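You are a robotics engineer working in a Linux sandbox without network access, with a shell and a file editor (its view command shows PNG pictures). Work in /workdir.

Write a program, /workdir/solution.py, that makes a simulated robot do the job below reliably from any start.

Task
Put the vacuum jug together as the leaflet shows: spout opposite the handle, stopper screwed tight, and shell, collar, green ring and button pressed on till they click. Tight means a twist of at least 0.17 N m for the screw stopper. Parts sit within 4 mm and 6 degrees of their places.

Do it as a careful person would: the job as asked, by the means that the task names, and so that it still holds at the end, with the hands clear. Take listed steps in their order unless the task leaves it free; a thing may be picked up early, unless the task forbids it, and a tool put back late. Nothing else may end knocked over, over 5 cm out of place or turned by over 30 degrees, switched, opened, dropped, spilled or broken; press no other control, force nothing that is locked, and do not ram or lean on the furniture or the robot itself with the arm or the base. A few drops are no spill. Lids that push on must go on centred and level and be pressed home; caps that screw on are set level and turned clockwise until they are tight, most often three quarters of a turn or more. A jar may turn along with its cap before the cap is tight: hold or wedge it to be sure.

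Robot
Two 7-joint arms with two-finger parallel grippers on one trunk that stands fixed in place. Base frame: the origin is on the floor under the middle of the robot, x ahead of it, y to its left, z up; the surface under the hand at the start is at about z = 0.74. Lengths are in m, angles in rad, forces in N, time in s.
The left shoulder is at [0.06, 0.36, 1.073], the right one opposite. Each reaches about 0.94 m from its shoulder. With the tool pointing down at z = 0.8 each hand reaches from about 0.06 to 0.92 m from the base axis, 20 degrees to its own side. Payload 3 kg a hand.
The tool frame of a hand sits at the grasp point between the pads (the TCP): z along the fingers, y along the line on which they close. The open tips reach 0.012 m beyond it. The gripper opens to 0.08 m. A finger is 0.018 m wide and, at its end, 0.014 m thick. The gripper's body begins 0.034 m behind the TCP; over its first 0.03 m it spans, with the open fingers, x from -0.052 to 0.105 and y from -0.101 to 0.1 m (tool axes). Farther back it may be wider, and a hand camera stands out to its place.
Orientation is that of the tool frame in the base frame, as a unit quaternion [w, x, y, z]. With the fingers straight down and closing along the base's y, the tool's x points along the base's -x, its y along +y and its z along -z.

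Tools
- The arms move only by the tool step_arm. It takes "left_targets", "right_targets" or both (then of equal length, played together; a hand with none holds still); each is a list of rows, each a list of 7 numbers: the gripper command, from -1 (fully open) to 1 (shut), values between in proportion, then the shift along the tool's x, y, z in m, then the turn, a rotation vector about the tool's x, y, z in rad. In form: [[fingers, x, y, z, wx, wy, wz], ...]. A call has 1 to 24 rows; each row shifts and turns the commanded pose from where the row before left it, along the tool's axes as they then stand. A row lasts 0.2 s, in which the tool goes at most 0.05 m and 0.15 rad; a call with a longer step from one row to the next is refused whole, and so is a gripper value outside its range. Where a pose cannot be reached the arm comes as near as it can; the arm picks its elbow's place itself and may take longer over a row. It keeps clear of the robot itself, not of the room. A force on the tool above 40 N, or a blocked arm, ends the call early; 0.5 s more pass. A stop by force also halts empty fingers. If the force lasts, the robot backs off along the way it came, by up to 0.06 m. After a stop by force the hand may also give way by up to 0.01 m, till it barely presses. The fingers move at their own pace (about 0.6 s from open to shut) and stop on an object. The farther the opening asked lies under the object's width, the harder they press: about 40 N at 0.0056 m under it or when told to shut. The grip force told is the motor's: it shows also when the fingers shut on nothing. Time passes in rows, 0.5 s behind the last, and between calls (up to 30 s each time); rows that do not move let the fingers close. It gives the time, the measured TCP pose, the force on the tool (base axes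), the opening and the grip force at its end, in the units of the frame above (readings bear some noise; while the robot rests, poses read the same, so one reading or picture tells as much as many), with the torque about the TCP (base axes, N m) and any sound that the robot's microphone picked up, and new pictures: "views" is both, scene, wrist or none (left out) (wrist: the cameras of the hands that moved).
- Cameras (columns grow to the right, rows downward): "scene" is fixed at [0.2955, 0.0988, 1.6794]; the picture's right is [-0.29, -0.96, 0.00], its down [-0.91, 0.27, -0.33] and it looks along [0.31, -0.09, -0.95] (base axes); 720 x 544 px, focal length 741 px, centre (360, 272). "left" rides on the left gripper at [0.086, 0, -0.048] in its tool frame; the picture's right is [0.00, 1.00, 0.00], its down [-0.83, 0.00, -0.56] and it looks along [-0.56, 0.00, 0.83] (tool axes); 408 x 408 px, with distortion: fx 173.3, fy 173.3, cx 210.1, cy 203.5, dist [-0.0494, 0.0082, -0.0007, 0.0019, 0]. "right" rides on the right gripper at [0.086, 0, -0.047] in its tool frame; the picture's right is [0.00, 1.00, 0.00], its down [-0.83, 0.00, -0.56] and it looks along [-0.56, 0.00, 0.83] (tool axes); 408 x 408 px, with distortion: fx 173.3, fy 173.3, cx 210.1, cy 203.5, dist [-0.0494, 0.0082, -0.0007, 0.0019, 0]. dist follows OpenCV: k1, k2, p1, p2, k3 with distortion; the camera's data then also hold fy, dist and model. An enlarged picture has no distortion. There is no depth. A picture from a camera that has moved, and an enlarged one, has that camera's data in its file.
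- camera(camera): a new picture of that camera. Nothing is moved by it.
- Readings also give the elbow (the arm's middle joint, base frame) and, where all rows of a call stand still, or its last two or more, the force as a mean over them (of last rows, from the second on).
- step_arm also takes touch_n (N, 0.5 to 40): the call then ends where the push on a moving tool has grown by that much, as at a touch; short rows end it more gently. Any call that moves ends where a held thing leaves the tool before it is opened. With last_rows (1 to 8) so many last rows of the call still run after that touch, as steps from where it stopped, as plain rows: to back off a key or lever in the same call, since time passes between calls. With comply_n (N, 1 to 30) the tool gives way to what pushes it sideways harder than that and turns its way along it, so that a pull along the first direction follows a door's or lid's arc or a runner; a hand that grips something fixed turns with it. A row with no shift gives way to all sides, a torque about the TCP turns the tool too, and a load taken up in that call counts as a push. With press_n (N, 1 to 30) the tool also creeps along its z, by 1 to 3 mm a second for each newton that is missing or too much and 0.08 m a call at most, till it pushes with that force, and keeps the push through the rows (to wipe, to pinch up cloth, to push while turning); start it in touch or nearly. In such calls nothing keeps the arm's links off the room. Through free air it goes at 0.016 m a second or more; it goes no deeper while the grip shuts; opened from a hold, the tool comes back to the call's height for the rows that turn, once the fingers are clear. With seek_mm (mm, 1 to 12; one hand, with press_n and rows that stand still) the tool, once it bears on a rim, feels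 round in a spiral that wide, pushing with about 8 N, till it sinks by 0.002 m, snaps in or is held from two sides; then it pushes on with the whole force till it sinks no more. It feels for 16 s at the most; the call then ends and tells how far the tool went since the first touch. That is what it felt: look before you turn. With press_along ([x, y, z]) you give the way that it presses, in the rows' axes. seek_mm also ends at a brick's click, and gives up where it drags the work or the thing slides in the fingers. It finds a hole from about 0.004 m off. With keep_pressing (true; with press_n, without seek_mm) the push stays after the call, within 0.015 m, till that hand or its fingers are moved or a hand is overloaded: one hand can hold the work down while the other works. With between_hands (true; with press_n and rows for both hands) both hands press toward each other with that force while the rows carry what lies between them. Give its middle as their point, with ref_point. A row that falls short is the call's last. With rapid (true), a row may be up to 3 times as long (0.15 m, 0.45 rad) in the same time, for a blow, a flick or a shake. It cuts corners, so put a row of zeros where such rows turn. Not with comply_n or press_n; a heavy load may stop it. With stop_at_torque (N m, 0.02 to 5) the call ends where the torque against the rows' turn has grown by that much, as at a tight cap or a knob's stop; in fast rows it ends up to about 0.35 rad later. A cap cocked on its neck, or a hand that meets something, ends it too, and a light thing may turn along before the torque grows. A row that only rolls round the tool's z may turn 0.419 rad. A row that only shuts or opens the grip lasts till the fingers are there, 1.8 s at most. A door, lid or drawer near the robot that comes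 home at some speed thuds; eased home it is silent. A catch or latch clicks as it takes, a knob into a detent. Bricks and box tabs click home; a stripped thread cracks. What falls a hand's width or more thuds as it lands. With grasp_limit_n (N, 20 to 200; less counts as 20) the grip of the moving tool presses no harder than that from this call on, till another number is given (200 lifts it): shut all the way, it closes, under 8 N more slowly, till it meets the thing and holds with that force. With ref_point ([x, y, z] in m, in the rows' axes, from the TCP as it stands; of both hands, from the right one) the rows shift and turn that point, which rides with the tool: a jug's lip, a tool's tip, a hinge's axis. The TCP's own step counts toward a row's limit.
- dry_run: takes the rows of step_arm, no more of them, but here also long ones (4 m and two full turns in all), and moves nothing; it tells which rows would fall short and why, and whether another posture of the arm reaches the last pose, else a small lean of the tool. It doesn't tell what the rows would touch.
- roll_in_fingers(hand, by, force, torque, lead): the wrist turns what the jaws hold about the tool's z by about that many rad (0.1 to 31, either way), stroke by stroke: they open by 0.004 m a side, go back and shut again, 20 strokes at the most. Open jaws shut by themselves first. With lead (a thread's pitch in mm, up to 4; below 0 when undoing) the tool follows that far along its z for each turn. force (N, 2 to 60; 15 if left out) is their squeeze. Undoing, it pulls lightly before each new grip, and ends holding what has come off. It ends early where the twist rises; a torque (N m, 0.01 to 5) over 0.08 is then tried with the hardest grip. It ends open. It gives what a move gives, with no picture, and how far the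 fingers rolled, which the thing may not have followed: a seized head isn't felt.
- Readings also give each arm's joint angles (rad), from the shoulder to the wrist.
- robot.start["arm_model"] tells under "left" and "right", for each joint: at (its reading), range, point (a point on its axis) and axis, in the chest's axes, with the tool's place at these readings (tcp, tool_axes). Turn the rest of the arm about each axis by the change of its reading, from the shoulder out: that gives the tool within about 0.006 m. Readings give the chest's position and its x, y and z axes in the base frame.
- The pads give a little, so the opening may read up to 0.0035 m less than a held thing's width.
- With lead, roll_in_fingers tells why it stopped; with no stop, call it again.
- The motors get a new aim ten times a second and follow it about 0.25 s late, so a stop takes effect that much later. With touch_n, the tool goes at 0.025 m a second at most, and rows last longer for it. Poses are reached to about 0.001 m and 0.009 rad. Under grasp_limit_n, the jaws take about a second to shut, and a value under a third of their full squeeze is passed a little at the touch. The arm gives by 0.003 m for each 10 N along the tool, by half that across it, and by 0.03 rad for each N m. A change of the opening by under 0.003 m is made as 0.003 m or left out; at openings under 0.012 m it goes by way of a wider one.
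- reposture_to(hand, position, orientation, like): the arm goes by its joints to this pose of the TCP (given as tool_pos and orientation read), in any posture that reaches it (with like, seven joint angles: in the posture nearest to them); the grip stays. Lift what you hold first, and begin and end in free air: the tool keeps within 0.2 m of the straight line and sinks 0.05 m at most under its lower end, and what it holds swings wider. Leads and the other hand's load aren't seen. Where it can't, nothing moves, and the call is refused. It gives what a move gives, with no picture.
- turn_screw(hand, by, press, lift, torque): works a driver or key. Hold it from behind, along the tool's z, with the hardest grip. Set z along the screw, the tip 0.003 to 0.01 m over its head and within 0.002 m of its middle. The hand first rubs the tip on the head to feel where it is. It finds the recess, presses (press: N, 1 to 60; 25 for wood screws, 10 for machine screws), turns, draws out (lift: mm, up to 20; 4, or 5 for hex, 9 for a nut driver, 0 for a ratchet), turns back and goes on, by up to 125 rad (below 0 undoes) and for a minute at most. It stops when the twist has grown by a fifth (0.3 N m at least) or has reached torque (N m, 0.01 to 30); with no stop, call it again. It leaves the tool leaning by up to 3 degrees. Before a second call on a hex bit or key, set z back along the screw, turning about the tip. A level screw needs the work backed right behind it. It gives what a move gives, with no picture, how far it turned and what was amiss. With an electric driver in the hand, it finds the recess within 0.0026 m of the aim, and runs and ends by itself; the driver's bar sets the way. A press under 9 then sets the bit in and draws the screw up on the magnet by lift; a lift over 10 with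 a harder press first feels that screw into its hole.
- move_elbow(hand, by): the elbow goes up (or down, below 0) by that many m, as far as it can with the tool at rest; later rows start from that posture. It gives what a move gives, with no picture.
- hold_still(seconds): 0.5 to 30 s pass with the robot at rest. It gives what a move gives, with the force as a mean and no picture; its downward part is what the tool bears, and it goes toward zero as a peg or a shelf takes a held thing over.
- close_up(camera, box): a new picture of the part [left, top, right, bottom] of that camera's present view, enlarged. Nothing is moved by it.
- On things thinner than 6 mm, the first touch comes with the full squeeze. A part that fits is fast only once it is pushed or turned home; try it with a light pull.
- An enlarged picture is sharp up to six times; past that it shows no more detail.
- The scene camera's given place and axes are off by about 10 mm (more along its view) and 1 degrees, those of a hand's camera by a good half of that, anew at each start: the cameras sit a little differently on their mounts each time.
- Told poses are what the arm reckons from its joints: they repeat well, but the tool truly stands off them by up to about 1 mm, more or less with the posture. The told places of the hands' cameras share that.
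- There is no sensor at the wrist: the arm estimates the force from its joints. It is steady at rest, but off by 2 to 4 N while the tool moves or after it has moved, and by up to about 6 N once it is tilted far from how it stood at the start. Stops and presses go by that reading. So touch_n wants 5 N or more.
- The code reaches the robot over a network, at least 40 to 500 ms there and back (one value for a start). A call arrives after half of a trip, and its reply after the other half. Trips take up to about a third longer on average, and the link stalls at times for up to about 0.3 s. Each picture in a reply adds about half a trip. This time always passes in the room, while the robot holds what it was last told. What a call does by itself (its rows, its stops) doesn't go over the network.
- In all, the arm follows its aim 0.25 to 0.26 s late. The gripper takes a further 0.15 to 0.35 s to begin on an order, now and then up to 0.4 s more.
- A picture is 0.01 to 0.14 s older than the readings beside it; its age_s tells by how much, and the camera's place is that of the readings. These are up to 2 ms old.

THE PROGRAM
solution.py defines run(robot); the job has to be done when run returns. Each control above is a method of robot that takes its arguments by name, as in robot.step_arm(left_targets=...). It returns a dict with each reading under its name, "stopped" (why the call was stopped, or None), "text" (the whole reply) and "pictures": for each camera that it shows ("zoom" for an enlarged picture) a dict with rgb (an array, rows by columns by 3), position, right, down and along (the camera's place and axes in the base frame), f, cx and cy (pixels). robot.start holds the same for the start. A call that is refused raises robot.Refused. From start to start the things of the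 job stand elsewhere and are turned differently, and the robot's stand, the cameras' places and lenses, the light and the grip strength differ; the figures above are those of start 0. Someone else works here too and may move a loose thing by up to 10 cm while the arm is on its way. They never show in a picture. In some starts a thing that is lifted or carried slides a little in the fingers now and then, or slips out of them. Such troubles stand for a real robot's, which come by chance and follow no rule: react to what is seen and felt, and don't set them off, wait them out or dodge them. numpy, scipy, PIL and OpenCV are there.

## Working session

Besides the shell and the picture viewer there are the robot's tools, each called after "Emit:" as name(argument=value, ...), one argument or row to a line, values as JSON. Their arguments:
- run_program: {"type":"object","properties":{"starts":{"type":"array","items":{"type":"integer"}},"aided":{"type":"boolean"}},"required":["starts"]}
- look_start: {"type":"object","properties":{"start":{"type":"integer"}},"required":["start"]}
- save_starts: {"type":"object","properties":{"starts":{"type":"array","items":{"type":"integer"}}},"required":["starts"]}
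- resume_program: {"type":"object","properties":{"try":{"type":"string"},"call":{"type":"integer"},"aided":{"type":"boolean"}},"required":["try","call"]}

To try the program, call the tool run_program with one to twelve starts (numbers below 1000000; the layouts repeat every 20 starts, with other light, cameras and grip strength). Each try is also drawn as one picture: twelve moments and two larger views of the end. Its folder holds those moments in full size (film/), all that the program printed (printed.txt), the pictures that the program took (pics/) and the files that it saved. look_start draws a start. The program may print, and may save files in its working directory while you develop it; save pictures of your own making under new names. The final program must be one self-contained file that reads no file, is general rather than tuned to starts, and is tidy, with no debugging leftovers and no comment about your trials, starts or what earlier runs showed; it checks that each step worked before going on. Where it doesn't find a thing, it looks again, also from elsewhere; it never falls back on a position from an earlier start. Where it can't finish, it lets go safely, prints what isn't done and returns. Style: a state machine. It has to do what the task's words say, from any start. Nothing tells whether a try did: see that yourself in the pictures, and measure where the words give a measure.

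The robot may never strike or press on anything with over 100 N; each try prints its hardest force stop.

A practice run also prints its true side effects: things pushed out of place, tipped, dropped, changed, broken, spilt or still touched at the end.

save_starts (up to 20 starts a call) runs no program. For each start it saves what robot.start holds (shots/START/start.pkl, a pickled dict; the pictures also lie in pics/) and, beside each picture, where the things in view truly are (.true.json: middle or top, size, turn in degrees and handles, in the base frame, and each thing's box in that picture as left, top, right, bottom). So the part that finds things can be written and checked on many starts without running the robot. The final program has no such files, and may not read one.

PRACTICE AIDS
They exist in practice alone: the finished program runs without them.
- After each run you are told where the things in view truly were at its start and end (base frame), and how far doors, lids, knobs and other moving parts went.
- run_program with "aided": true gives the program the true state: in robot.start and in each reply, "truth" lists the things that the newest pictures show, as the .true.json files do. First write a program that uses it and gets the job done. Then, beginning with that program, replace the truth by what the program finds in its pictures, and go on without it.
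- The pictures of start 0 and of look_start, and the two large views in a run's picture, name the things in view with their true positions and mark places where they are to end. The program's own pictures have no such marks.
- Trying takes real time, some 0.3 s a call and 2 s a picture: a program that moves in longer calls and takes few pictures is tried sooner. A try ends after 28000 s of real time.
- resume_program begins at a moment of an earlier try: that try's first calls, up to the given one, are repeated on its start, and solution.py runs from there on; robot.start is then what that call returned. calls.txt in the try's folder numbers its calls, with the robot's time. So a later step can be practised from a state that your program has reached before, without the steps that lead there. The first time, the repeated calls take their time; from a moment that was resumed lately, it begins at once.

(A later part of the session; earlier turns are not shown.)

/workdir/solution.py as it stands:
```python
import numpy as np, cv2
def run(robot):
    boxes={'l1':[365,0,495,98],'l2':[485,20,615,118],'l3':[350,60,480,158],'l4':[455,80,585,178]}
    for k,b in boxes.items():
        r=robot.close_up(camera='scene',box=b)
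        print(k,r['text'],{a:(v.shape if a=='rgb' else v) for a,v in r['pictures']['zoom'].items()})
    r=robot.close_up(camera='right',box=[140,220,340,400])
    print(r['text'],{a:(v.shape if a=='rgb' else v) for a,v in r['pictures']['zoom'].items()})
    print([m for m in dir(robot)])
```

View /workdir/v/a.png

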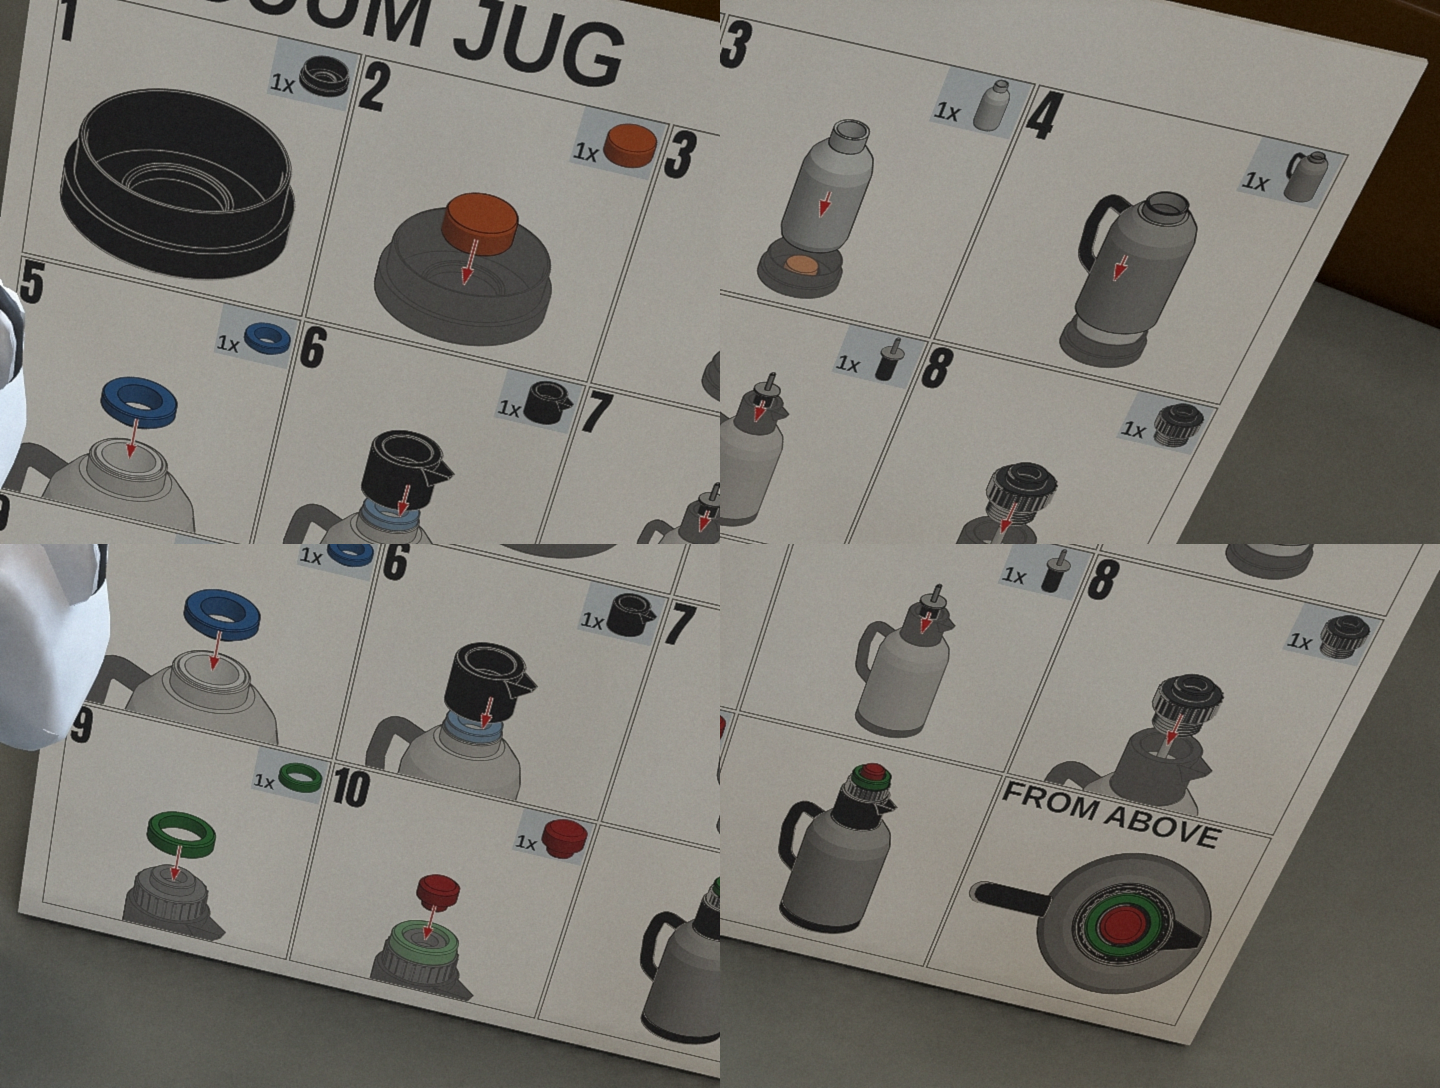

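View /workdir/runs/002_start4/film.png

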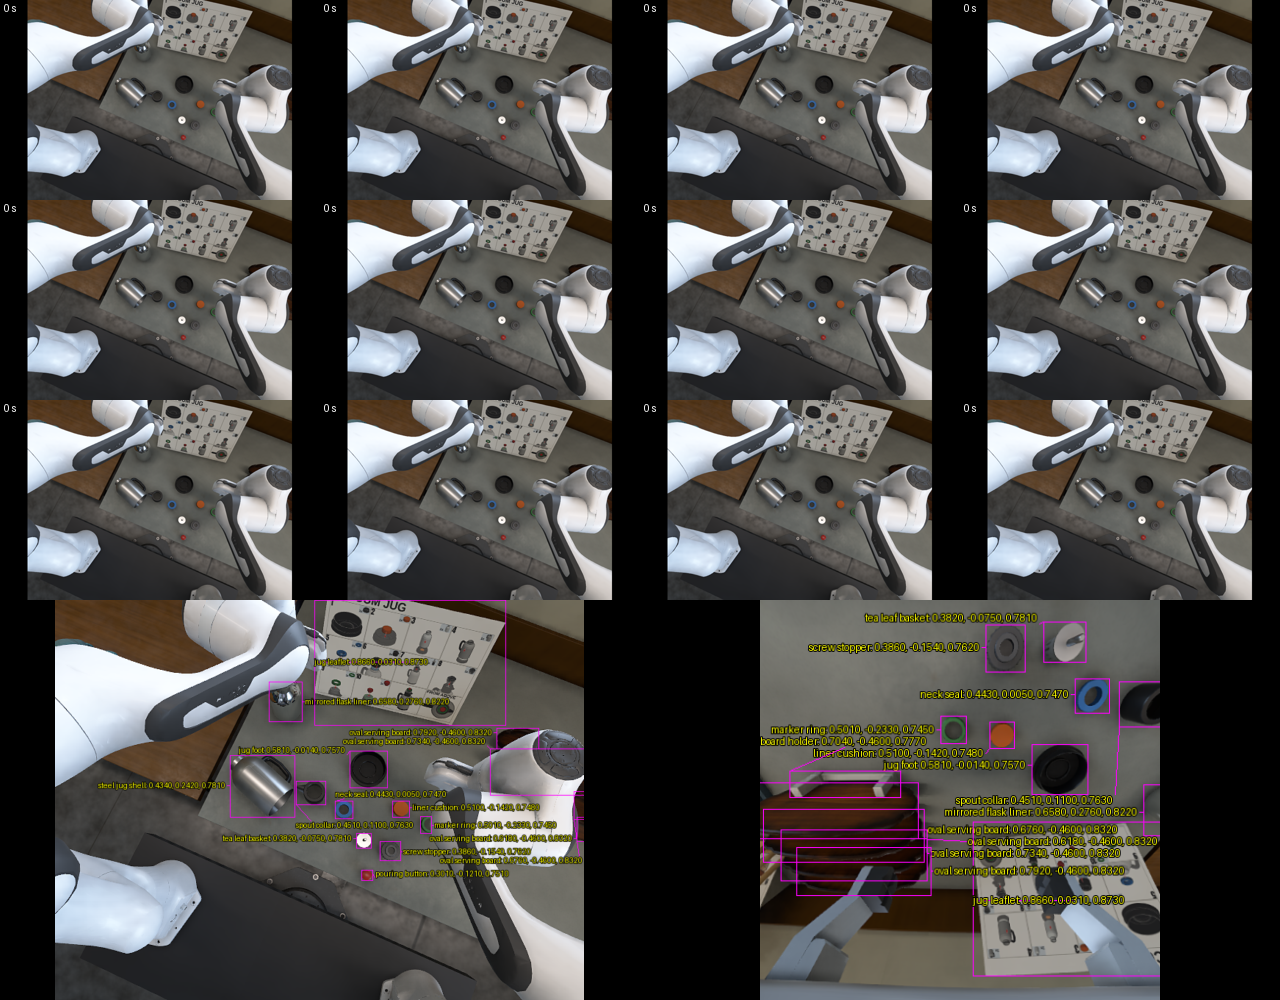

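```bash
cd /workdir; python3 -c "
import pickle,json,numpy as np,collections
S=collections.defaultdict(set)
for i in range(20):
    s=pickle.load(open(f'shots/{i}/start.pkl','rb'))
    th={}
    oth=[]
    for c in ['scene','left','right']:
        for t in json.load(open(f'shots/{i}/pics/000_{c}.true.json'))['things']:
            S[t['name']].add(tuple(t['size'])); th[t['name']]=t
    sh=th['steel jug shell']
    L=s['pictures']['left'];R=s['pictures']['right']
    print(i,sh['centre'],sh['yaw'],sh.get('handles'),'| holder',th.get('board holder',{}).get('centre'),th.get('board holder',{}).get('yaw'),'| f',L['f'],L['cx'],L['cy'],(L['position']-s['left_tool_pos']).round(4),R['f'])
for k,v in S.items(): print(k,v)
"
```

```text
0 [0.553, 0.23, 0.781] -96.0 [[0.558, 0.287, 0.749]] | holder None None | f 173.3 210.1 203.5 [-0.0859 -0.0001  0.0482] 173.3
1 [0.371, 0.163, 0.781] 72.0 [[0.354, 0.108, 0.749]] | holder [0.654, -0.51, 0.777] -90.0 | f 173.3 210.1 203.5 [-0.0867 -0.0006  0.0484] 173.3
2 [0.335, 0.266, 0.781] -28.0 [[0.284, 0.291, 0.749]] | holder [0.704, -0.46, 0.777] -90.0 | f 173.3 210.1 203.5 [-0.0854  0.0003  0.0483] 173.3
3 [0.361, 0.377, 0.781] -129.0 [[0.397, 0.422, 0.749]] | holder [0.654, -0.41, 0.777] -90.0 | f 173.3 210.1 203.5 [-0.0863  0.0007  0.0487] 173.3
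4 [0.434, 0.242, 0.781] 161.0 [[0.489, 0.224, 0.749]] | holder [0.704, -0.46, 0.777] -90.0 | f 173.3 210.1 203.5 [-0.0854 -0.0006  0.0485] 173.3
5 [0.352, 0.226, 0.781] 108.0 [[0.371, 0.172, 0.749]] | holder [0.654, -0.46, 0.777] -90.0 | f 173.3 210.1 203.5 [-0.0866 -0.0004  0.048 ] 173.3
6 [0.486, 0.23, 0.781] 161.0 [[0.54, 0.212, 0.749]] | holder [0.804, -0.46, 0.777] -90.0 | f 173.3 210.1 203.5 [-0.0852 -0.0001  0.0485] 173.3
7 [0.487, 0.096, 0.781] -174.0 [[0.544, 0.103, 0.749]] | holder None None | f 173.3 210.1 203.5 [-0.0864  0.0004  0.0484] 173.3
8 [0.387, 0.301, 0.781] -81.0 [[0.376, 0.358, 0.749]] | holder [0.704, -0.46, 0.777] -90.0 | f 173.3 210.1 203.5 [-0.0855  0.0007  0.0483] 173.3
9 [0.5, 0.321, 0.781] 175.0 [[0.557, 0.316, 0.749]] | holder [0.754, -0.41, 0.777] -90.0 | f 173.3 210.1 203.5 [-0.0865 -0.0007  0.0482] 173.3
10 [0.391, 0.151, 0.781] 76.0 [[0.378, 0.095, 0.749]] | holder [0.704, -0.56, 0.777] -90.0 | f 173.3 210.1 203.5 [-0.0864  0.0004  0.0481] 173.3
11 [0.315, 0.127, 0.781] 154.0 [[0.367, 0.102, 0.749]] | holder [0.654, -0.51, 0.777] -90.0 | f 173.3 210.1 203.5 [-0.0858 -0.001   0.0483] 173.3
12 [0.434, 0.2, 0.824] -31.0 [[0.377, 0.233, 0.825]] | holder [0.654, -0.51, 0.777] -90.0 | f 173.3 210.1 203.5 [-0.0854 -0.0007  0.0484] 173.3
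13 [0.437, 0.277, 0.781] 26.0 [[0.386, 0.251, 0.749]] | holder [0.754, -0.46, 0.777] -90.0 | f 173.3 210.1 203.5 [-0.0854  0.0004  0.0481] 173.3
14 [0.312, 0.2, 0.781] 13.0 [[0.256, 0.186, 0.749]] | holder [0.654, -0.56, 0.777] -90.0 | f 173.3 210.1 203.5 [-0.0852  0.0005  0.0484] 173.3
15 [0.387, 0.25, 0.781] 32.0 [[0.339, 0.219, 0.749]] | holder None None | f 173.3 210.1 203.5 [-0.085  -0.0006  0.0486] 173.3
16 [0.44, 0.312, 0.781] -83.0 [[0.432, 0.369, 0.749]] | holder [0.704, -0.46, 0.777] -90.0 | f 173.3 210.1 203.5 [-0.0861  0.0004  0.0484] 173.3
17 [0.495, 0.261, 0.781] 170.0 [[0.551, 0.252, 0.749]] | holder [0.754, -0.41, 0.777] -90.0 | f 173.3 210.1 203.5 [-0.0853 -0.0008  0.0482] 173.3
18 [0.355, 0.203, 0.781] 174.0 [[0.412, 0.198, 0.749]] | holder [0.654, -0.56, 0.777] -90.0 | f 173.3 210.1 203.5 [-0.0863 -0.0007  0.0485] 173.3
19 [0.39, 0.21, 0.781] 171.0 [[0.447, 0.201, 0.749]] | holder [0.654, -0.51, 0.777] -90.0 | f 173.3 210.1 203.5 [-0.0851  0.0007  0.0483] 173.3
jug foot {(0.105, 0.105, 0.034)}
liner cushion {(0.043, 0.043, 0.016)}
mirrored flask liner {(0.086, 0.086, 0.164)}
neck seal {(0.049, 0.049, 0.014)}
tea leaf basket {(0.039, 0.039, 0.083)}
steel jug shell {(0.154, 0.105, 0.168)}
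spout collar {(0.08, 0.06, 0.047)}
screw stopper {(0.052, 0.052, 0.044)}
marker ring {(0.047, 0.047, 0.011)}
pouring button {(0.028, 0.028, 0.022)}
oval serving board {(0.32, 0.154, 0.018)}
jug leaflet {(0.42, 0.193, 0.265)}
board holder {(0.188, 0.236, 0.075)}
```

```bash
mkdir -p /workdir/dev; cd /workdir; cat > dev/xlib.py <<'E'
import numpy as np, cv2, pickle, time
from scipy.spatial.transform import Rotation as Rot
def qR(q): return Rot.from_quat([q[1],q[2],q[3],q[0]]).as_matrix()
def Rq(R):
    q=Rot.from_matrix(R).as_quat(); return [float(q[3]),float(q[0]),float(q[1]),float(q[2])]
def down(yaw,pitch=0.0):
    c,s=np.cos(yaw),np.sin(yaw)
    R=np.array([[-c,-s,0],[-s,c,0],[0,0,-1.]])
    return R@Rot.from_rotvec([0,pitch,0]).as_matrix()
CAM=np.array([0.086,0,-0.048]); LOOK=np.array([-0.5614,0,0.8275])
class Arm:
    def __init__(s,robot,hand):
        s.r=robot;s.h=hand;s.g=-1.0;s.take(robot.start);s.n=0;s.truth={}
        s.tr(robot.start)
    def tr(s,o):
        for t in o.get('truth',[]) or []: s.truth[t['name']]=t
    def take(s,o):
        s.o=o;s.p=np.array(o[s.h+'_tool_pos']);s.R=qR(o[s.h+'_orientation']);s.w=o[s.h+'_grip_width'];s.F=np.array(o[s.h+'_force']);return o
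    def rows(s,way,v=0.045,w=0.14):
        p,R=s.p,s.R;out=[]
        for P,Q in way:
            P=np.array(P,float)
            rv=Rot.from_matrix(R.T@Q).as_rotvec()
            n=max(1,int(np.ceil(max(np.linalg.norm(P-p)/v,np.linalg.norm(rv)/w))))
            d=(P-p)/n;dR=Rot.from_rotvec(rv/n).as_matrix()
            for i in range(n):
                out.append([s.g,*map(float,R.T@d),*map(float,rv/n)]);R=R@dR
            p=P
        return out
    def step(s,rows,**k):
        return s.take(s.r.step_arm(**{s.h+'_targets':rows},**k))
    def go(s,P,Q=None,v=0.045,w=0.14,quiet=False,**k):
        Q=s.R if Q is None else Q
        for _ in range(6):
            rows=s.rows([(P,Q)],v,w)
            o=s.step(rows[:24],**k)
            if len(rows)<=24 or o['stopped']: break
        if not quiet: print('go',np.round(P,4),'err mm',((s.p-P)*1e3).round(1),'rot',Rot.from_matrix(s.R@Q.T).as_rotvec().round(4),'F',s.F,'w',s.w,o['stopped'],'t',o['t'])
        return o
    def grip(s,g,**k):
        s.g=g;o=s.step([[g,0,0,0,0,0,0]],**k);print('grip',g,s.w,o[s.h+'_grip_force'],s.F,o['stopped']);return o
    def aim(s,T,yaw,pitch,dist):
        R=down(yaw,pitch);return np.array(T)-dist*R@LOOK-R@CAM,R
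    def camera(s):
        Rc=s.R@np.array([[0,-0.8275,-0.5614],[1,0,0],[0,-0.5614,0.8275]]);return s.p+s.R@CAM,Rc
    def zoom(s,T,rad,tag):
        c,Rc=s.camera();v=Rc.T@(np.array(T)-c);x,y=v[:2]/v[2];r2=x*x+y*y;k=1-0.0494*r2+0.0082*r2*r2
        u=210.1+173.3*x*k;w=203.5+173.3*y*k;h=max(34,173.3*rad/v[2])
        u=np.clip(u,h,408-h);w=np.clip(w,h,408-h)
        o=s.r.close_up(camera=s.h,box=[int(u-h),int(w-h),int(u-h)+int(2*h),int(w-h)+int(2*h)]);s.tr(o)
        pickle.dump(dict(pic=o['pictures']['zoom'],p=s.p,R=s.R,truth=dict(s.truth)),open(f'z_{tag}.pkl','wb'));return o
    def shot(s,tag):
        o=s.r.camera(camera=s.h);s.tr(o)
        pickle.dump(dict(pic=o['pictures'][s.h],p=s.p,R=s.R,truth=dict(s.truth)),open(f'w_{tag}.pkl','wb'));return o
E
cat dev/xlib.py > solution.py; cat >> solution.py <<'E'
def run(robot):
    L=Arm(robot,'left');Rr=Arm(robot,'right')
    T=L.truth
    print(T['jug foot'])
    Rr.go([0.4,-0.45,1.1])
    for name,tag,rad,A in [('jug foot','foot',0.06,L),('neck seal','seal',0.03,L),('screw stopper','stop',0.035,L),('marker ring','ring',0.03,L),('spout collar','col',0.05,L),('tea leaf basket','bask',0.05,L),('pouring button','but',0.02,L),('mirrored flask liner','liner',0.1,L),('steel jug shell','shell',0.11,L)]:
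        c=np.array(T[name]['centre'])
        for j,(yaw,pitch,d) in enumerate([(0,0.55,0.24),(0.0,-0.1,0.24)] ):
            if tag in('liner','shell'): d=0.33
            if j==0: d+=0.04
            P,Q=A.aim(c,yaw,pitch,d)
            A.go([A.p[0],A.p[1],max(A.p[2],0.98)],quiet=True)
            A.go([P[0],P[1],max(P[2],0.98)],Q,quiet=True)
            if P[2]<0.98 and P[1]>0.04: P[2]=0.98
            o=A.go(P,Q)
            A.zoom(c,rad,f'{tag}{j}')
    print(o['text'])
    A.shot('a')
    print(robot.dry_run(left_targets=[[-1,-0.5,0,0,0,0,0]])['text'])
    print(robot.dry_run(left_targets=[[-1,-0.05,0,0,0,0,0]]))
E
```

```text
(no output)
```

Emit:
run_program(
  starts=[12],
  aided=true,
)

```text
start 12: the program ran to its end; ended at 75 s after 76 calls; force stops 0; side effects: none; picture: runs/003_start12/film.png
truly, at the start (base frame, m): jug foot middle [0.445, 0.048, 0.757], turned -91.0 degrees; liner cushion middle [0.545, -0.304, 0.748], turned 147.0 degrees; mirrored flask liner middle [0.611, 0.184, 0.822], turned 29.0 degrees; neck seal middle [0.604, 0.047, 0.747], turned -108.0 degrees; tea leaf basket middle [0.456, -0.182, 0.781], turned 12.0 degrees; steel jug shell middle [0.434, 0.2, 0.824], turned -31.0 degrees; spout collar middle [0.442, -0.101, 0.763], turned -171.0 degrees; screw stopper middle [0.269, 0.039, 0.762], turned 6.0 degrees; marker ring middle [0.27, -0.077, 0.745], turned -14.0 degrees; pouring button middle [0.325, -0.222, 0.751], turned 64.0 degrees; oval serving board middle [0.568, -0.51, 0.832], turned -90.0 degrees; oval serving board middle [0.626, -0.51, 0.832], turned -90.0 degrees; oval serving board middle [0.684, -0.51, 0.832], turned -90.0 degrees; oval serving board middle [0.742, -0.51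, 0.832], turned -90.0 degrees; board holder middle [0.654, -0.51, 0.777], turned -90.0 degrees; jug leaflet middle [0.794, 0.037, 0.873], turned -91.0 degrees
truly, at the end (base frame, m): jug foot middle [0.445, 0.048, 0.757], turned -91.0 degrees; liner cushion middle [0.545, -0.304, 0.748], turned 147.0 degrees; mirrored flask liner middle [0.611, 0.184, 0.822], turned 29.0 degrees; neck seal middle [0.604, 0.047, 0.747], turned -108.0 degrees; tea leaf basket middle [0.456, -0.182, 0.781], turned 12.0 degrees; steel jug shell middle [0.434, 0.2, 0.824], turned -31.0 degrees; spout collar middle [0.442, -0.101, 0.763], turned -171.0 degrees; screw stopper middle [0.269, 0.039, 0.762], turned 6.0 degrees; marker ring middle [0.27, -0.077, 0.745], turned -14.0 degrees; pouring button middle [0.325, -0.222, 0.751], turned 64.0 degrees; oval serving board middle [0.568, -0.51, 0.832], turned -90.0 degrees; oval serving board middle [0.626, -0.51, 0.832], turned -90.0 degrees; oval serving board middle [0.684, -0.51, 0.832], turned -90.0 degrees; board holder middle [0.654, -0.51, 0.777], turned -90.0 degrees; oval serving board middle [0.742, -0.51, 0.832], turned -90.0 degrees
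t the tool's z of: [5.061, -2.443]
chest position: [0.0002, -0.0001, 1.073]
chest axes: [[1.0, 0.0, 0.0], [0.0, 1.0, 0.0], [0.0, 0.0, 1.0]]
every row is in reach
{'stopped': None, 'text': 'every row is in reach', 'every row is in reach': '', 'truth': [{'name': 'jug foot', 'centre': [0.445, 0.048, 0.757], 'size': [0.105, 0.105, 0.034], 'yaw': -91.0, 'tilt': 0, 'foot_top_z': [0.74, 0.774]}, {'name': 'liner cushion', 'centre': [0.545, -0.304, 0.748], 'size': [0.043, 0.043, 0.016], 'yaw': 147.0, 'tilt': 0, 'foot_top_z': [0.74, 0.756]}, {'name': 'mirrored flask liner', 'centre': [0.611, 0.184, 0.822], 'size': [0.086, 0.086, 0.164], 'yaw': 29.0, 'tilt': 0, 'foot_top_z': [0.74, 0.904]}, {'name': 'neck seal', 'centre': [0.604, 0.047, 0.747], 'size': [0.049, 0.049, 0.014], 'yaw': -108.0, 'tilt': 0, 'foot_top_z': [0.74, 0.754]}, {'name': 'tea leaf basket', 'centre': [0.456, -0.182, 0.781], 'size': [0.039, 0.039, 0.083], 'yaw': 12.0, 'tilt': 0, 'foot_top_z': [0.74, 0.823]}, {'name': 'steel jug shell', 'centre': [0.434, 0.2, 0.824], 'size': [0.154, 0.105, 0.168], 'yaw': -31.0, 'tilt': 0, 'foot_top_z': [0.74, 0.908], 'handles': [[0.377, 0.233, 0.825]]}, {'name': 'spout collar', 'centre': [0.442, -0.101, 0.763], 'size': [0.08, 0.06, 0.047], 'yaw': -171.0, 'tilt': 0, 'foot_top_z': [0.74, 0.787]}, {'name': 'screw stopper', 'centre': [0.269, 0.039, 0.762], 'size': [0.052, 0.052, 0.044], 'yaw': 6.0, 'tilt': 0, 'foot_top_z': [0.74, 0.784]}, {'name': 'marker ring', 'centre': [0.27, -0.077, 0.745], 'size': [0.047, 0.047, 0.011], 'yaw': -14.0, 'tilt': 0, 'foot_top_z': [0.74, 0.751]}, {'name': 'pouring button', 'centre': [0.325, -0.222, 0.751], 'size': [0.028, 0.028, 0.022], 'yaw': 64.0, 'tilt': 0, 'foot_top_z': [0.74, 0.761]}, {'name': 'oval serving board', 'centre': [0.568, -0.51, 0.832], 'size':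 [0.32, 0.154, 0.018], 'yaw': -90.0, 'tilt': 89, 'foot_top_z': [0.755, 0.909]}, {'name': 'oval serving board', 'centre': [0.626, -0.51, 0.832], 'size': [0.32, 0.154, 0.018], 'yaw': -90.0, 'tilt': 89, 'foot_top_z': [0.755, 0.909]}, {'name': 'oval serving board', 'centre': [0.684, -0.51, 0.832], 'size': [0.32, 0.154, 0.018], 'yaw': -90.0, 'tilt': 89, 'foot_top_z': [0.755, 0.909]}, {'name': 'board holder', 'centre': [0.654, -0.51, 0.777], 'size': [0.188, 0.236, 0.075], 'yaw': -90.0, 'tilt': 0, 'foot_top_z': [0.74, 0.815]}, {'name': 'oval serving board', 'centre': [0.742, -0.51, 0.832], 'size': [0.32, 0.154, 0.018], 'yaw': -90.0, 'tilt': 89, 'foot_top_z': [0.755, 0.909]}], 'pictures': {}}
```

```bash
cd /workdir; R=runs/003_start12; ls $R | tr '\n' ' '; head -c 6000 $R/printed.txt | cut -c1-220; cat > dev/sheet.py <<'E'
import sys,pickle,cv2,numpy as np
def sheet(ims,cols,out,labels=None,size=None):
    ims=[cv2.resize(i,size,interpolation=cv2.INTER_AREA) if size else i.copy() for i in ims]
    if labels:
        for i,l in zip(ims,labels): cv2.putText(i,str(l),(4,16),0,0.5,(0,255,255),1)
    while len(ims)%cols: ims.append(np.zeros_like(ims[0]))
    cv2.imwrite(out,np.vstack([np.hstack(ims[i:i+cols]) for i in range(0,len(ims),cols)]))
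if __name__=='__main__':
    fs=sys.argv[2:]
    ims=[pickle.load(open(f,'rb'))['pic']['rgb'][:,:,::-1].copy() if f.endswith('pkl') else cv2.imread(f) for f in fs]
    sheet(ims,int(sys.argv[1]),'/workdir/v/a.png',[f.split('/')[-1][:-4] for f in fs],size=ims[0].shape[1::-1])
E
python3 dev/sheet.py 4 $R/z_{foot,seal,stop,ring,col,bask}{0,1}.pkl
```

```text
calls.txt film film.png pics printed.txt solution.py w_a.pkl z_bask0.pkl z_bask1.pkl z_but0.pkl z_but1.pkl z_col0.pkl z_col1.pkl z_foot0.pkl z_foot1.pkl z_liner0.pkl z_liner1.pkl z_ring0.pkl z_ring1.pkl z_seal0.pkl z_seal1.pkl z_shell0.pkl z_shell1.pkl z_stop0.pkl z_stop1.pkl {'name': 'jug foot', 'centre': [0.445, 0.048, 0.757], 'size': [0.105, 0.105, 0.034], 'yaw': -91.0, 'tilt': 0, 'foot_top_z': [0.74, 0.774]}
go [ 0.4  -0.45  1.1 ] err mm [-0.7  0.7 -0.4] rot [ 0.004 -0.004  0.   ] F [0.8 0.4 1.3] w 0.08 None t 1.6
go [0.4803 0.048  0.98  ] err mm [0.9 0.6 0.8] rot [-0.0025  0.0011 -0.0014] F [ 0.9  0.7 -3.3] w 0.08 None t 5.2
go [0.3815 0.048  0.98  ] err mm [-0.3  0.2 -0.3] rot [ 0.002  -0.002   0.0001] F [ 0.3 -0.9 -1.3] w 0.08 None t 8.8
go [0.6393 0.047  0.98  ] err mm [ 0.2 -0.6  0.6] rot [0.0036 0.0011 0.0052] F [ 0.4  1.1 -2.2] w 0.08 None t 12.9
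go [0.5405 0.047  0.98  ] err mm [ 0.2 -0.7 -0.2] rot [ 0.0002 -0.002  -0.004 ] F [-0.1 -0.5 -1. ] w 0.08 None t 16.6
go [0.3043 0.039  0.9558] err mm [-0.  -0.5 -0.6] rot [ 0.0019  0.005  -0.0005] F [ 0.2  0.5 -1.7] w 0.08 None t 20.4
go [0.2055 0.039  0.907 ] err mm [-1.4  0.2  0.5] rot [ 0.0023  0.004  -0.0059] F [-0.4  0.3 -1.3] w 0.08 None t 24.2
go [ 0.3053 -0.077   0.9388] err mm [-0.  -1.  -0.7] rot [0.0005 0.0011 0.0019] F [ 0.2  0.8 -1.7] w 0.08 None t 28.1
go [ 0.2065 -0.077   0.89  ] err mm [-0.1 -0.1  0.1] rot [ 0.0042 -0.     -0.0038] F [-0.9 -0.1 -1.1] w 0.08 None t 32.2
go [ 0.4773 -0.101   0.9568] err mm [-0.  -0.9 -0.3] rot [ 0.0033 -0.0033 -0.003 ] F [ 0.2  0.2 -1.6] w 0.08 None t 36.5
go [ 0.3785 -0.101   0.908 ] err mm [-1.2 -0.5  0. ] rot [-0.0058 -0.     -0.0043] F [ 0.2 -0.7  0.3] w 0.08 None t 40.3
go [ 0.4913 -0.182   0.9748] err mm [-0.5 -1.2 -0.8] rot [ 0.0063 -0.0033  0.0003] F [ 1.3 -0.2 -2.5] w 0.08 None t 44.3
go [ 0.3925 -0.182   0.926 ] err mm [ 0.3  0.  -0.1] rot [-0.0018  0.004  -0.0041] F [-0.2 -0.9 -1.2] w 0.08 None t 48.4
go [ 0.3603 -0.222   0.9448] err mm [-0.7 -0.2  0.6] rot [0.0005 0.0011 0.0019] F [ 1.1  0.8 -1.9] w 0.08 None t 52.3
go [ 0.2615 -0.222   0.896 ] err mm [-1.3  0.1  0.2] rot [ 0.0061 -0.     -0.0017] F [-1.  -0.1 -0.2] w 0.08 None t 56.4
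go [0.6422 0.184  1.1057] err mm [0.5 0.6 0.2] rot [0.0005 0.003  0.0019] F [ 0.4  1.2 -2.6] w 0.08 None t 63.4
go [0.4898 0.184  1.036 ] err mm [ 0.4  0.  -1. ] rot [-0.004   0.004  -0.0002] F [-1.1 -1.4 -0.6] w 0.08 None t 67.1
go [0.4652 0.2    1.1077] err mm [-0.5 -0.7 -0.5] rot [-0.0025  0.003  -0.0014] F [ 0.3  0.9 -2.8] w 0.08 None t 70.8
go [0.3128 0.2    1.038 ] err mm [-0.4  0.7  0.4] rot [ 0.0061  0.004  -0.0017] F [-0.4 -0.3 -0.5] w 0.08 None t 74.4
t: 74.4
left_tool_pos: [0.3124, 0.2007, 1.0384]
left_orientation: [0.048, 0.001, 0.999, 0.003]
left_force: [-0.4, -0.3, -0.5]
left_moment: [0.07, -0.12, -0.03]
left_grip_width: 0.08
left_grip_force: 0.1
left_joint angles: [0.325, -0.878, 0.278, 2.902, 0.187, 1.025, 0.421]
left_elbow: [-0.13, 0.4, 1.3359]
right_tool_pos: [0.3999, -0.4497, 1.1]
right_orientation: [0.0, 0.0, 1.0, 0.0]
right_force: [-1.2, 0.9, 0.4]
right_moment: [0.01, -0.1, 0.26]
right_grip_width: 0.08
right_grip_force: 0.0
right_joint angles: [-0.105, -0.649, -0.136, 2.599, -0.087, 1.187, -0.178]
right_elbow: [-0.066, -0.3581, 1.374]
left joints allow a turn about the tool's z of: [5.061, -2.443]
chest position: [0.0002, -0.0001, 1.073]
chest axes: [[1.0, 0.0, 0.0], [0.0, 1.0, 0.0], [0.0, 0.0, 1.0]]
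every row is in reach
{'stopped': None, 'text': 'every row is in reach', 'every row is in reach': '', 'truth': [{'name': 'jug foot', 'centre': [0.445, 0.048, 0.757], 'size': [0.105, 0.105, 0.034], 'yaw': -91.0, 'tilt': 0, 'foot_top_z': [0.74,
```

View /workdir/v/a.png

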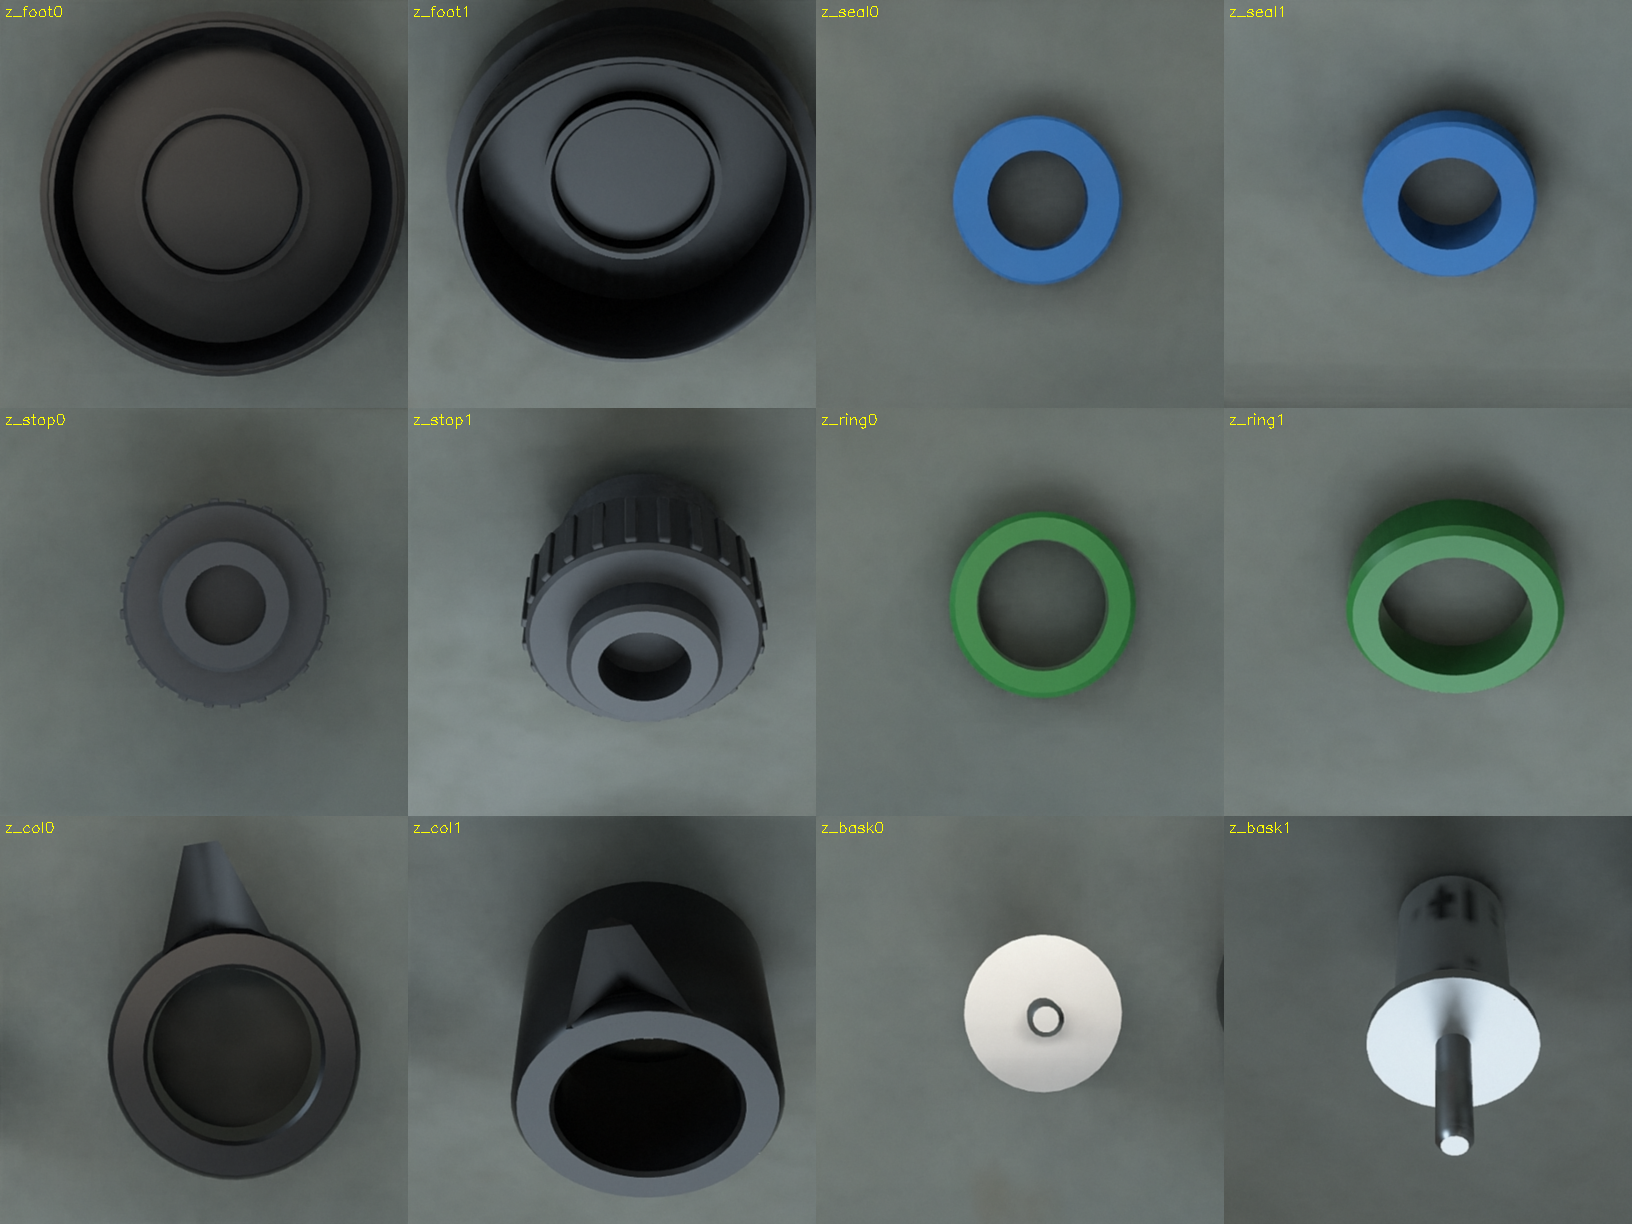

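```bash
cd /workdir; R=runs/003_start12; python3 dev/sheet.py 3 $R/z_{but,liner,shell}0.pkl $R/z_{but,liner,shell}1.pkl
```

```text
(no output)
```

View /workdir/v/a.png

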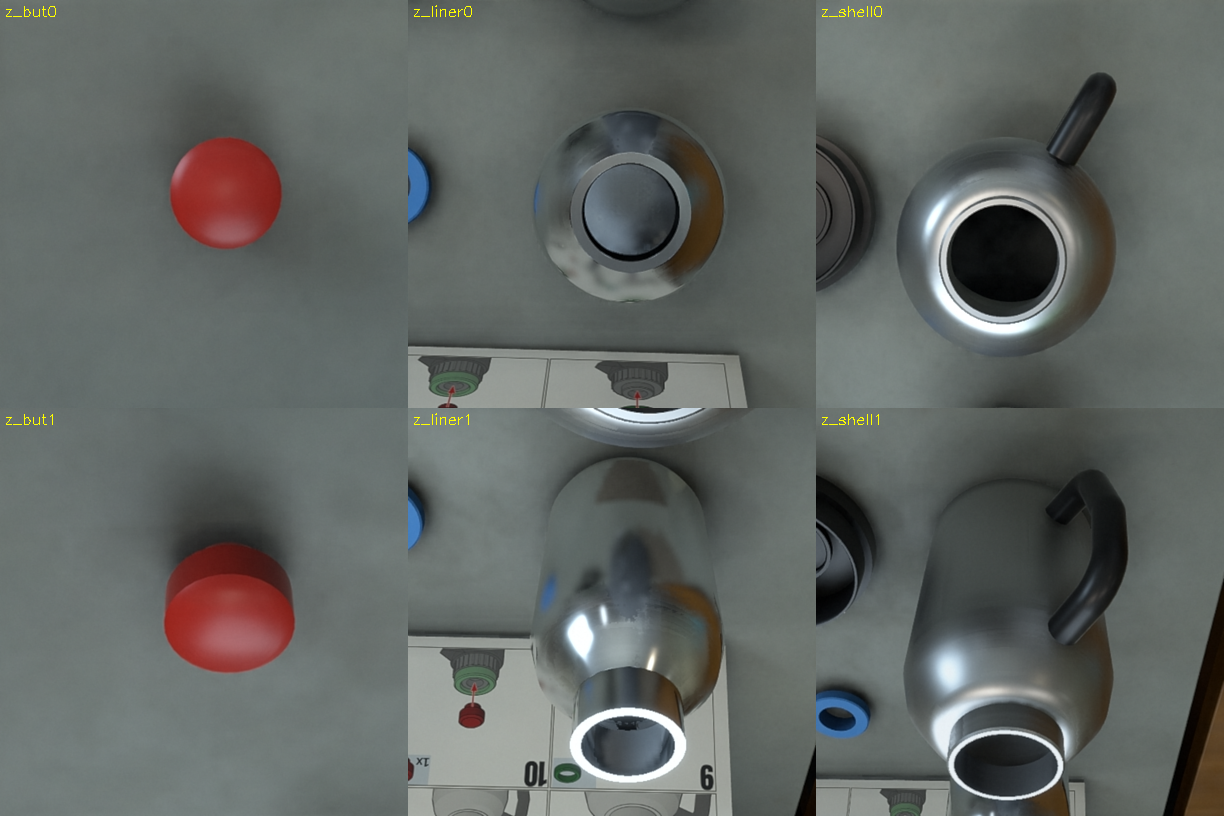

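```bash
cd /workdir; cat dev/xlib.py > solution.py; cat >> solution.py <<'E'
def run(robot):
    L=Arm(robot,'left');A=Arm(robot,'right')
    T=L.truth;T0=dict(T)
    H=np.array([0.42,-0.1,1.02])
    def lookat(c,pitch,d):
        P,Q=L.aim(c,-1.2,pitch,d);L.go(P,Q)
    for name,tag,rad,gz,yaw in [('neck seal','seal',0.03,0.753,0),('screw stopper','stop',0.035,0.770,0),('marker ring','ring',0.03,0.753,0),('spout collar','col',0.05,0.772,0),('tea leaf basket','bask',0.05,0.815,0),('pouring button','but',0.02,0.755,0),('liner cushion','cush',0.03,0.753,0)]:
        c=np.array(T0[name]['centre'])
        if tag=='col':
            a=np.radians(T0[name]['yaw']);c[:2]-=0.010*np.array([np.cos(a),np.sin(a)]);yaw=(a+np.pi/2)%np.pi-np.pi/2
        if tag=='cush': yaw=-1.0
        L.go([0.35,0.35,1.12],down(-0.6),quiet=True)
        A.go([c[0],c[1],0.98],down(yaw),quiet=True)
        A.go([c[0],c[1],gz+0.03],quiet=True)
        A.go([c[0],c[1],gz],v=0.015)
        A.grip(1.0,grasp_limit_n=20)
        A.go([c[0],c[1],0.98],quiet=True)
        A.go(H,down(0.37),quiet=True)
        cc=H+[0,0,c[2]-gz]
        A.zoom(cc,0.05,tag+'h')
        P,Q=A.aim(cc,0,0,0)
        for j,pitch in enumerate([-0.97,-1.35]):
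            P,Q=L.aim(cc,-1.2,pitch,0.24);L.go(P,Q)
            L.zoom(cc,rad,f'{tag}{j}')
        L.go([0.35,0.35,1.12],down(-0.6),quiet=True)
        A.go([c[0],c[1],0.98],down(yaw),quiet=True)
        A.go([c[0],c[1],gz+0.03],quiet=True)
        A.go([c[0],c[1],gz+0.001],v=0.015)
        A.grip(-1.0)
        A.go([c[0],c[1],0.98],quiet=True)
    A.go([0.4,-0.45,1.1],down(0))
    for name,tag in [('steel jug shell','shell'),('mirrored flask liner','liner')]:
        c=np.array(T0[name]['centre']);gz=T0[name]['foot_top_z'][1]-0.007
        L.go([c[0],c[1],1.0],down(0),quiet=True)
        L.go([c[0],c[1],gz],v=0.02)
        L.grip(1.0,grasp_limit_n=40)
        F0=np.array(robot.hold_still(seconds=1)['left_force'])
        L.go([c[0],c[1],1.15],quiet=True)
        L.go([0.45,0.15,1.15],down(-1.0 if tag=='shell' else -0.37))
        print('weight',np.array(robot.hold_still(seconds=1)['left_force']),F0)
        cc=np.array([0.45,0.15,1.15+c[2]-gz])
        L.shot(tag+'h')
        for j,pitch in enumerate([-0.97,-1.35]):
            P,Q=A.aim(cc,1.2,pitch,0.35);A.go(P,Q)
            A.zoom(cc,0.11,f'{tag}{j}')
        A.go([0.4,-0.45,1.1],down(0))
        L.go([c[0],c[1],1.15],down(0),quiet=True)
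        L.go([c[0],c[1],gz+0.02],quiet=True)
        L.go([c[0],c[1],gz],v=0.01)
        L.grip(-1.0)
        L.go([c[0],c[1],1.0],quiet=True)
E
```

```text
(no output)
```

Emit:
run_program(
  starts=[12],
  aided=true,
)

```text
start 12: the program ran to its end; ended at 258 s after 163 calls; force stops 6, the hardest at 40 N; side effects: none; picture: runs/004_start12/film.png
truly, at the start (base frame, m): jug foot middle [0.445, 0.048, 0.757], turned -91.0 degrees; liner cushion middle [0.545, -0.304, 0.748], turned 147.0 degrees; mirrored flask liner middle [0.611, 0.184, 0.822], turned 29.0 degrees; neck seal middle [0.604, 0.047, 0.747], turned -108.0 degrees; tea leaf basket middle [0.456, -0.182, 0.781], turned 12.0 degrees; steel jug shell middle [0.434, 0.2, 0.824], turned -31.0 degrees; spout collar middle [0.442, -0.101, 0.763], turned -171.0 degrees; screw stopper middle [0.269, 0.039, 0.762], turned 6.0 degrees; marker ring middle [0.27, -0.077, 0.745], turned -14.0 degrees; pouring button middle [0.325, -0.222, 0.751], turned 64.0 degrees; oval serving board middle [0.568, -0.51, 0.832], turned -90.0 degrees; oval serving board middle [0.626, -0.51, 0.832], turned -90.0 degrees; oval serving board middle [0.684, -0.51, 0.832], turned -90.0 degrees; oval serving board middle [0.742, -0.51, 0.832], turned -90.0 degrees; board holder middle [0.654, -0.51, 0.777], turned -90.0 degrees; jug leaflet middle [0.794, 0.037, 0.873], turned -91.0 degrees
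truly, at the end (base frame, m): jug foot middle [0.445, 0.048, 0.757], turned -91.0 degrees; liner cushion middle [0.544, -0.304, 0.748], turned 147.0 degrees; mirrored flask liner middle [0.612, 0.186, 0.822], turned 31.0 degrees; neck seal middle [0.565, -0.031, 0.747], turned -108.0 degrees; tea leaf basket middle [0.457, -0.182, 0.782], turned 14.0 degrees; steel jug shell middle [0.447, 0.209, 0.824], turned -27.0 degrees; spout collar middle [0.441, -0.102, 0.763], turned -171.0 degrees; screw stopper middle [0.266, 0.039, 0.762], turned 7.0 degrees; marker ring middle [0.271, -0.078, 0.745], turned -15.0 degrees; pouring button middle [0.326, -0.222, 0.751], turned 64.0 degrees; jug leaflet middle [0.794, 0.037, 0.873], turned -91.0 degrees; oval serving board middle [0.568, -0.515, 0.832], turned -90.0 degrees; oval serving board middle [0.626, -0.51, 0.832], turned -90.0 degrees; oval serving board middle [0.684, -0.51, 0.832], turned -90.0 degrees
w 0.0798 None t 177.6
grip 1.0 0.0414 17.3 [-0.1  0.2  0.5] None
go [0.365  0.0415 1.0599] err mm [ 0.5  0.4 -2.6] rot [0.0091 0.0008 0.0059] F [-1.4 -1.8  0.4] w 0.08 None t 187.8
go [0.3629 0.0469 1.0004] err mm [ 0.1 -0.3 -0.1] rot [-0.0073 -0.0028 -0.0016] F [-0.3 -1.5  0.4] w 0.08 None t 189.3
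go [ 0.545 -0.304  0.754] err mm [-0.5 -0.5 -0.6] rot [-0.0018  0.001   0.    ] F [0.2 0.2 1.3] w 0.0414 None t 198.0
grip -1.0 0.08 0.1 [0.3 0.2 1.4] None
go [ 0.4  -0.45  1.1 ] err mm [-0.1  0.3  1. ] rot [0.002 0.002 0.   ] F [0.4 0.2 0. ] w 0.08 None t 203.6
go [0.434 0.2   0.901] err mm [ 0.7 -1.9  3.5] rot [-0.016 -0.004 -0.004] F [-1.5 -1.7  7.6] w 0.08 None t 207.0
grip 1.0 0.034 0.9 [-2.5  0.7 -0.8] stopped in row 1 (left hand): the force on the tool passed its limit at 40 N (the readings are from after the stop); the commanded pose is now the measured one
go [0.45 0.15 1.15] err mm [-0.4  0.3 -0.9] rot [ 0.0027  0.0008 -0.0033] F [-0.9  1.1 -1.5] w 0.0 None t 214.6
weight [-0.8  1.1 -1.7] [-1.6  0.6 -1.8]
go [ 0.3551 -0.094   1.1184] err mm [-0.2  0.7 -0.8] rot [-0.0046 -0.0026 -0.0042] F [ 1.4 -1.  -1.6] w 0.08 None t 219.5
go [ 0.3558 -0.0923  1.0181] err mm [0.1 0.2 0.1] rot [ 0.0058 -0.0001  0.0054] F [ 2.1  1.2 -0.5] w 0.08 None t 221.5
go [ 0.4  -0.45  1.1 ] err mm [-21.5 168.3 -39.1] rot [ 0.3767 -0.5578  0.4755] F [ 0.1  1.  -0.3] w 0.08 None t 223.9
go [0.434 0.2   0.901] err mm [ 0.7  0.1 18.6] rot [0. 0. 0.] F [-0.8  0.7 -0.1] w 0.0 stopped in row 2 (left hand): the force on the tool passed its limit at 40 N (the readings are from after the stop); the commanded pose is now the measured one t 229.2
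grip -1.0 0.0798 0.1 [-0.5  0.7 -0.5] None
go [0.611 0.184 0.897] err mm [ 1.3 -0.6  0. ] rot [0. 0. 0.] F [-0.1 -0.2 -0.7] w 0.0798 None t 235.4
grip 1.0 0.0439 37.4 [-0.2  0.1 -1.3] None
go [0.45 0.15 1.15] err mm [ 0.5  1.7 -0.8] rot [-0.005  -0.0052  0.0039] F [-0.5  0.6 -3.2] w 0.0439 None t 242.3
weight [ 0.1  0.3 -2.7] [-0.2  0.1 -1.2]
go [ 0.3551 -0.094   1.1204] err mm [-0.2  0.3  0.5] rot [ 0.0013  0.0014 -0.0011] F [ 1.5 -1.2 -2. ] w 0.08 None t 246.2
go [ 0.3558 -0.0923  1.0201] err mm [ 0.1 -0.2  0.6] rot [0.001  0.0019 0.0062] F [ 1.8 -1.2 -1.1] w 0.08 None t 247.7
go [ 0.4  -0.45  1.1 ] err mm [-21.1 167.3 -39. ] rot [ 0.3807 -0.5556  0.4651] F [-0.4  0.4 -1.7] w 0.08 None t 250.1
go [0.611 0.184 0.897] err mm [ 0.2  0.1 -0.3] rot [0.    0.004 0.   ] F [ 0.3 -0.4 -3.7] w 0.0439 None t 254.9
grip -1.0 0.0798 0.1 [ 0.2 -0.4 -1.6] None
```

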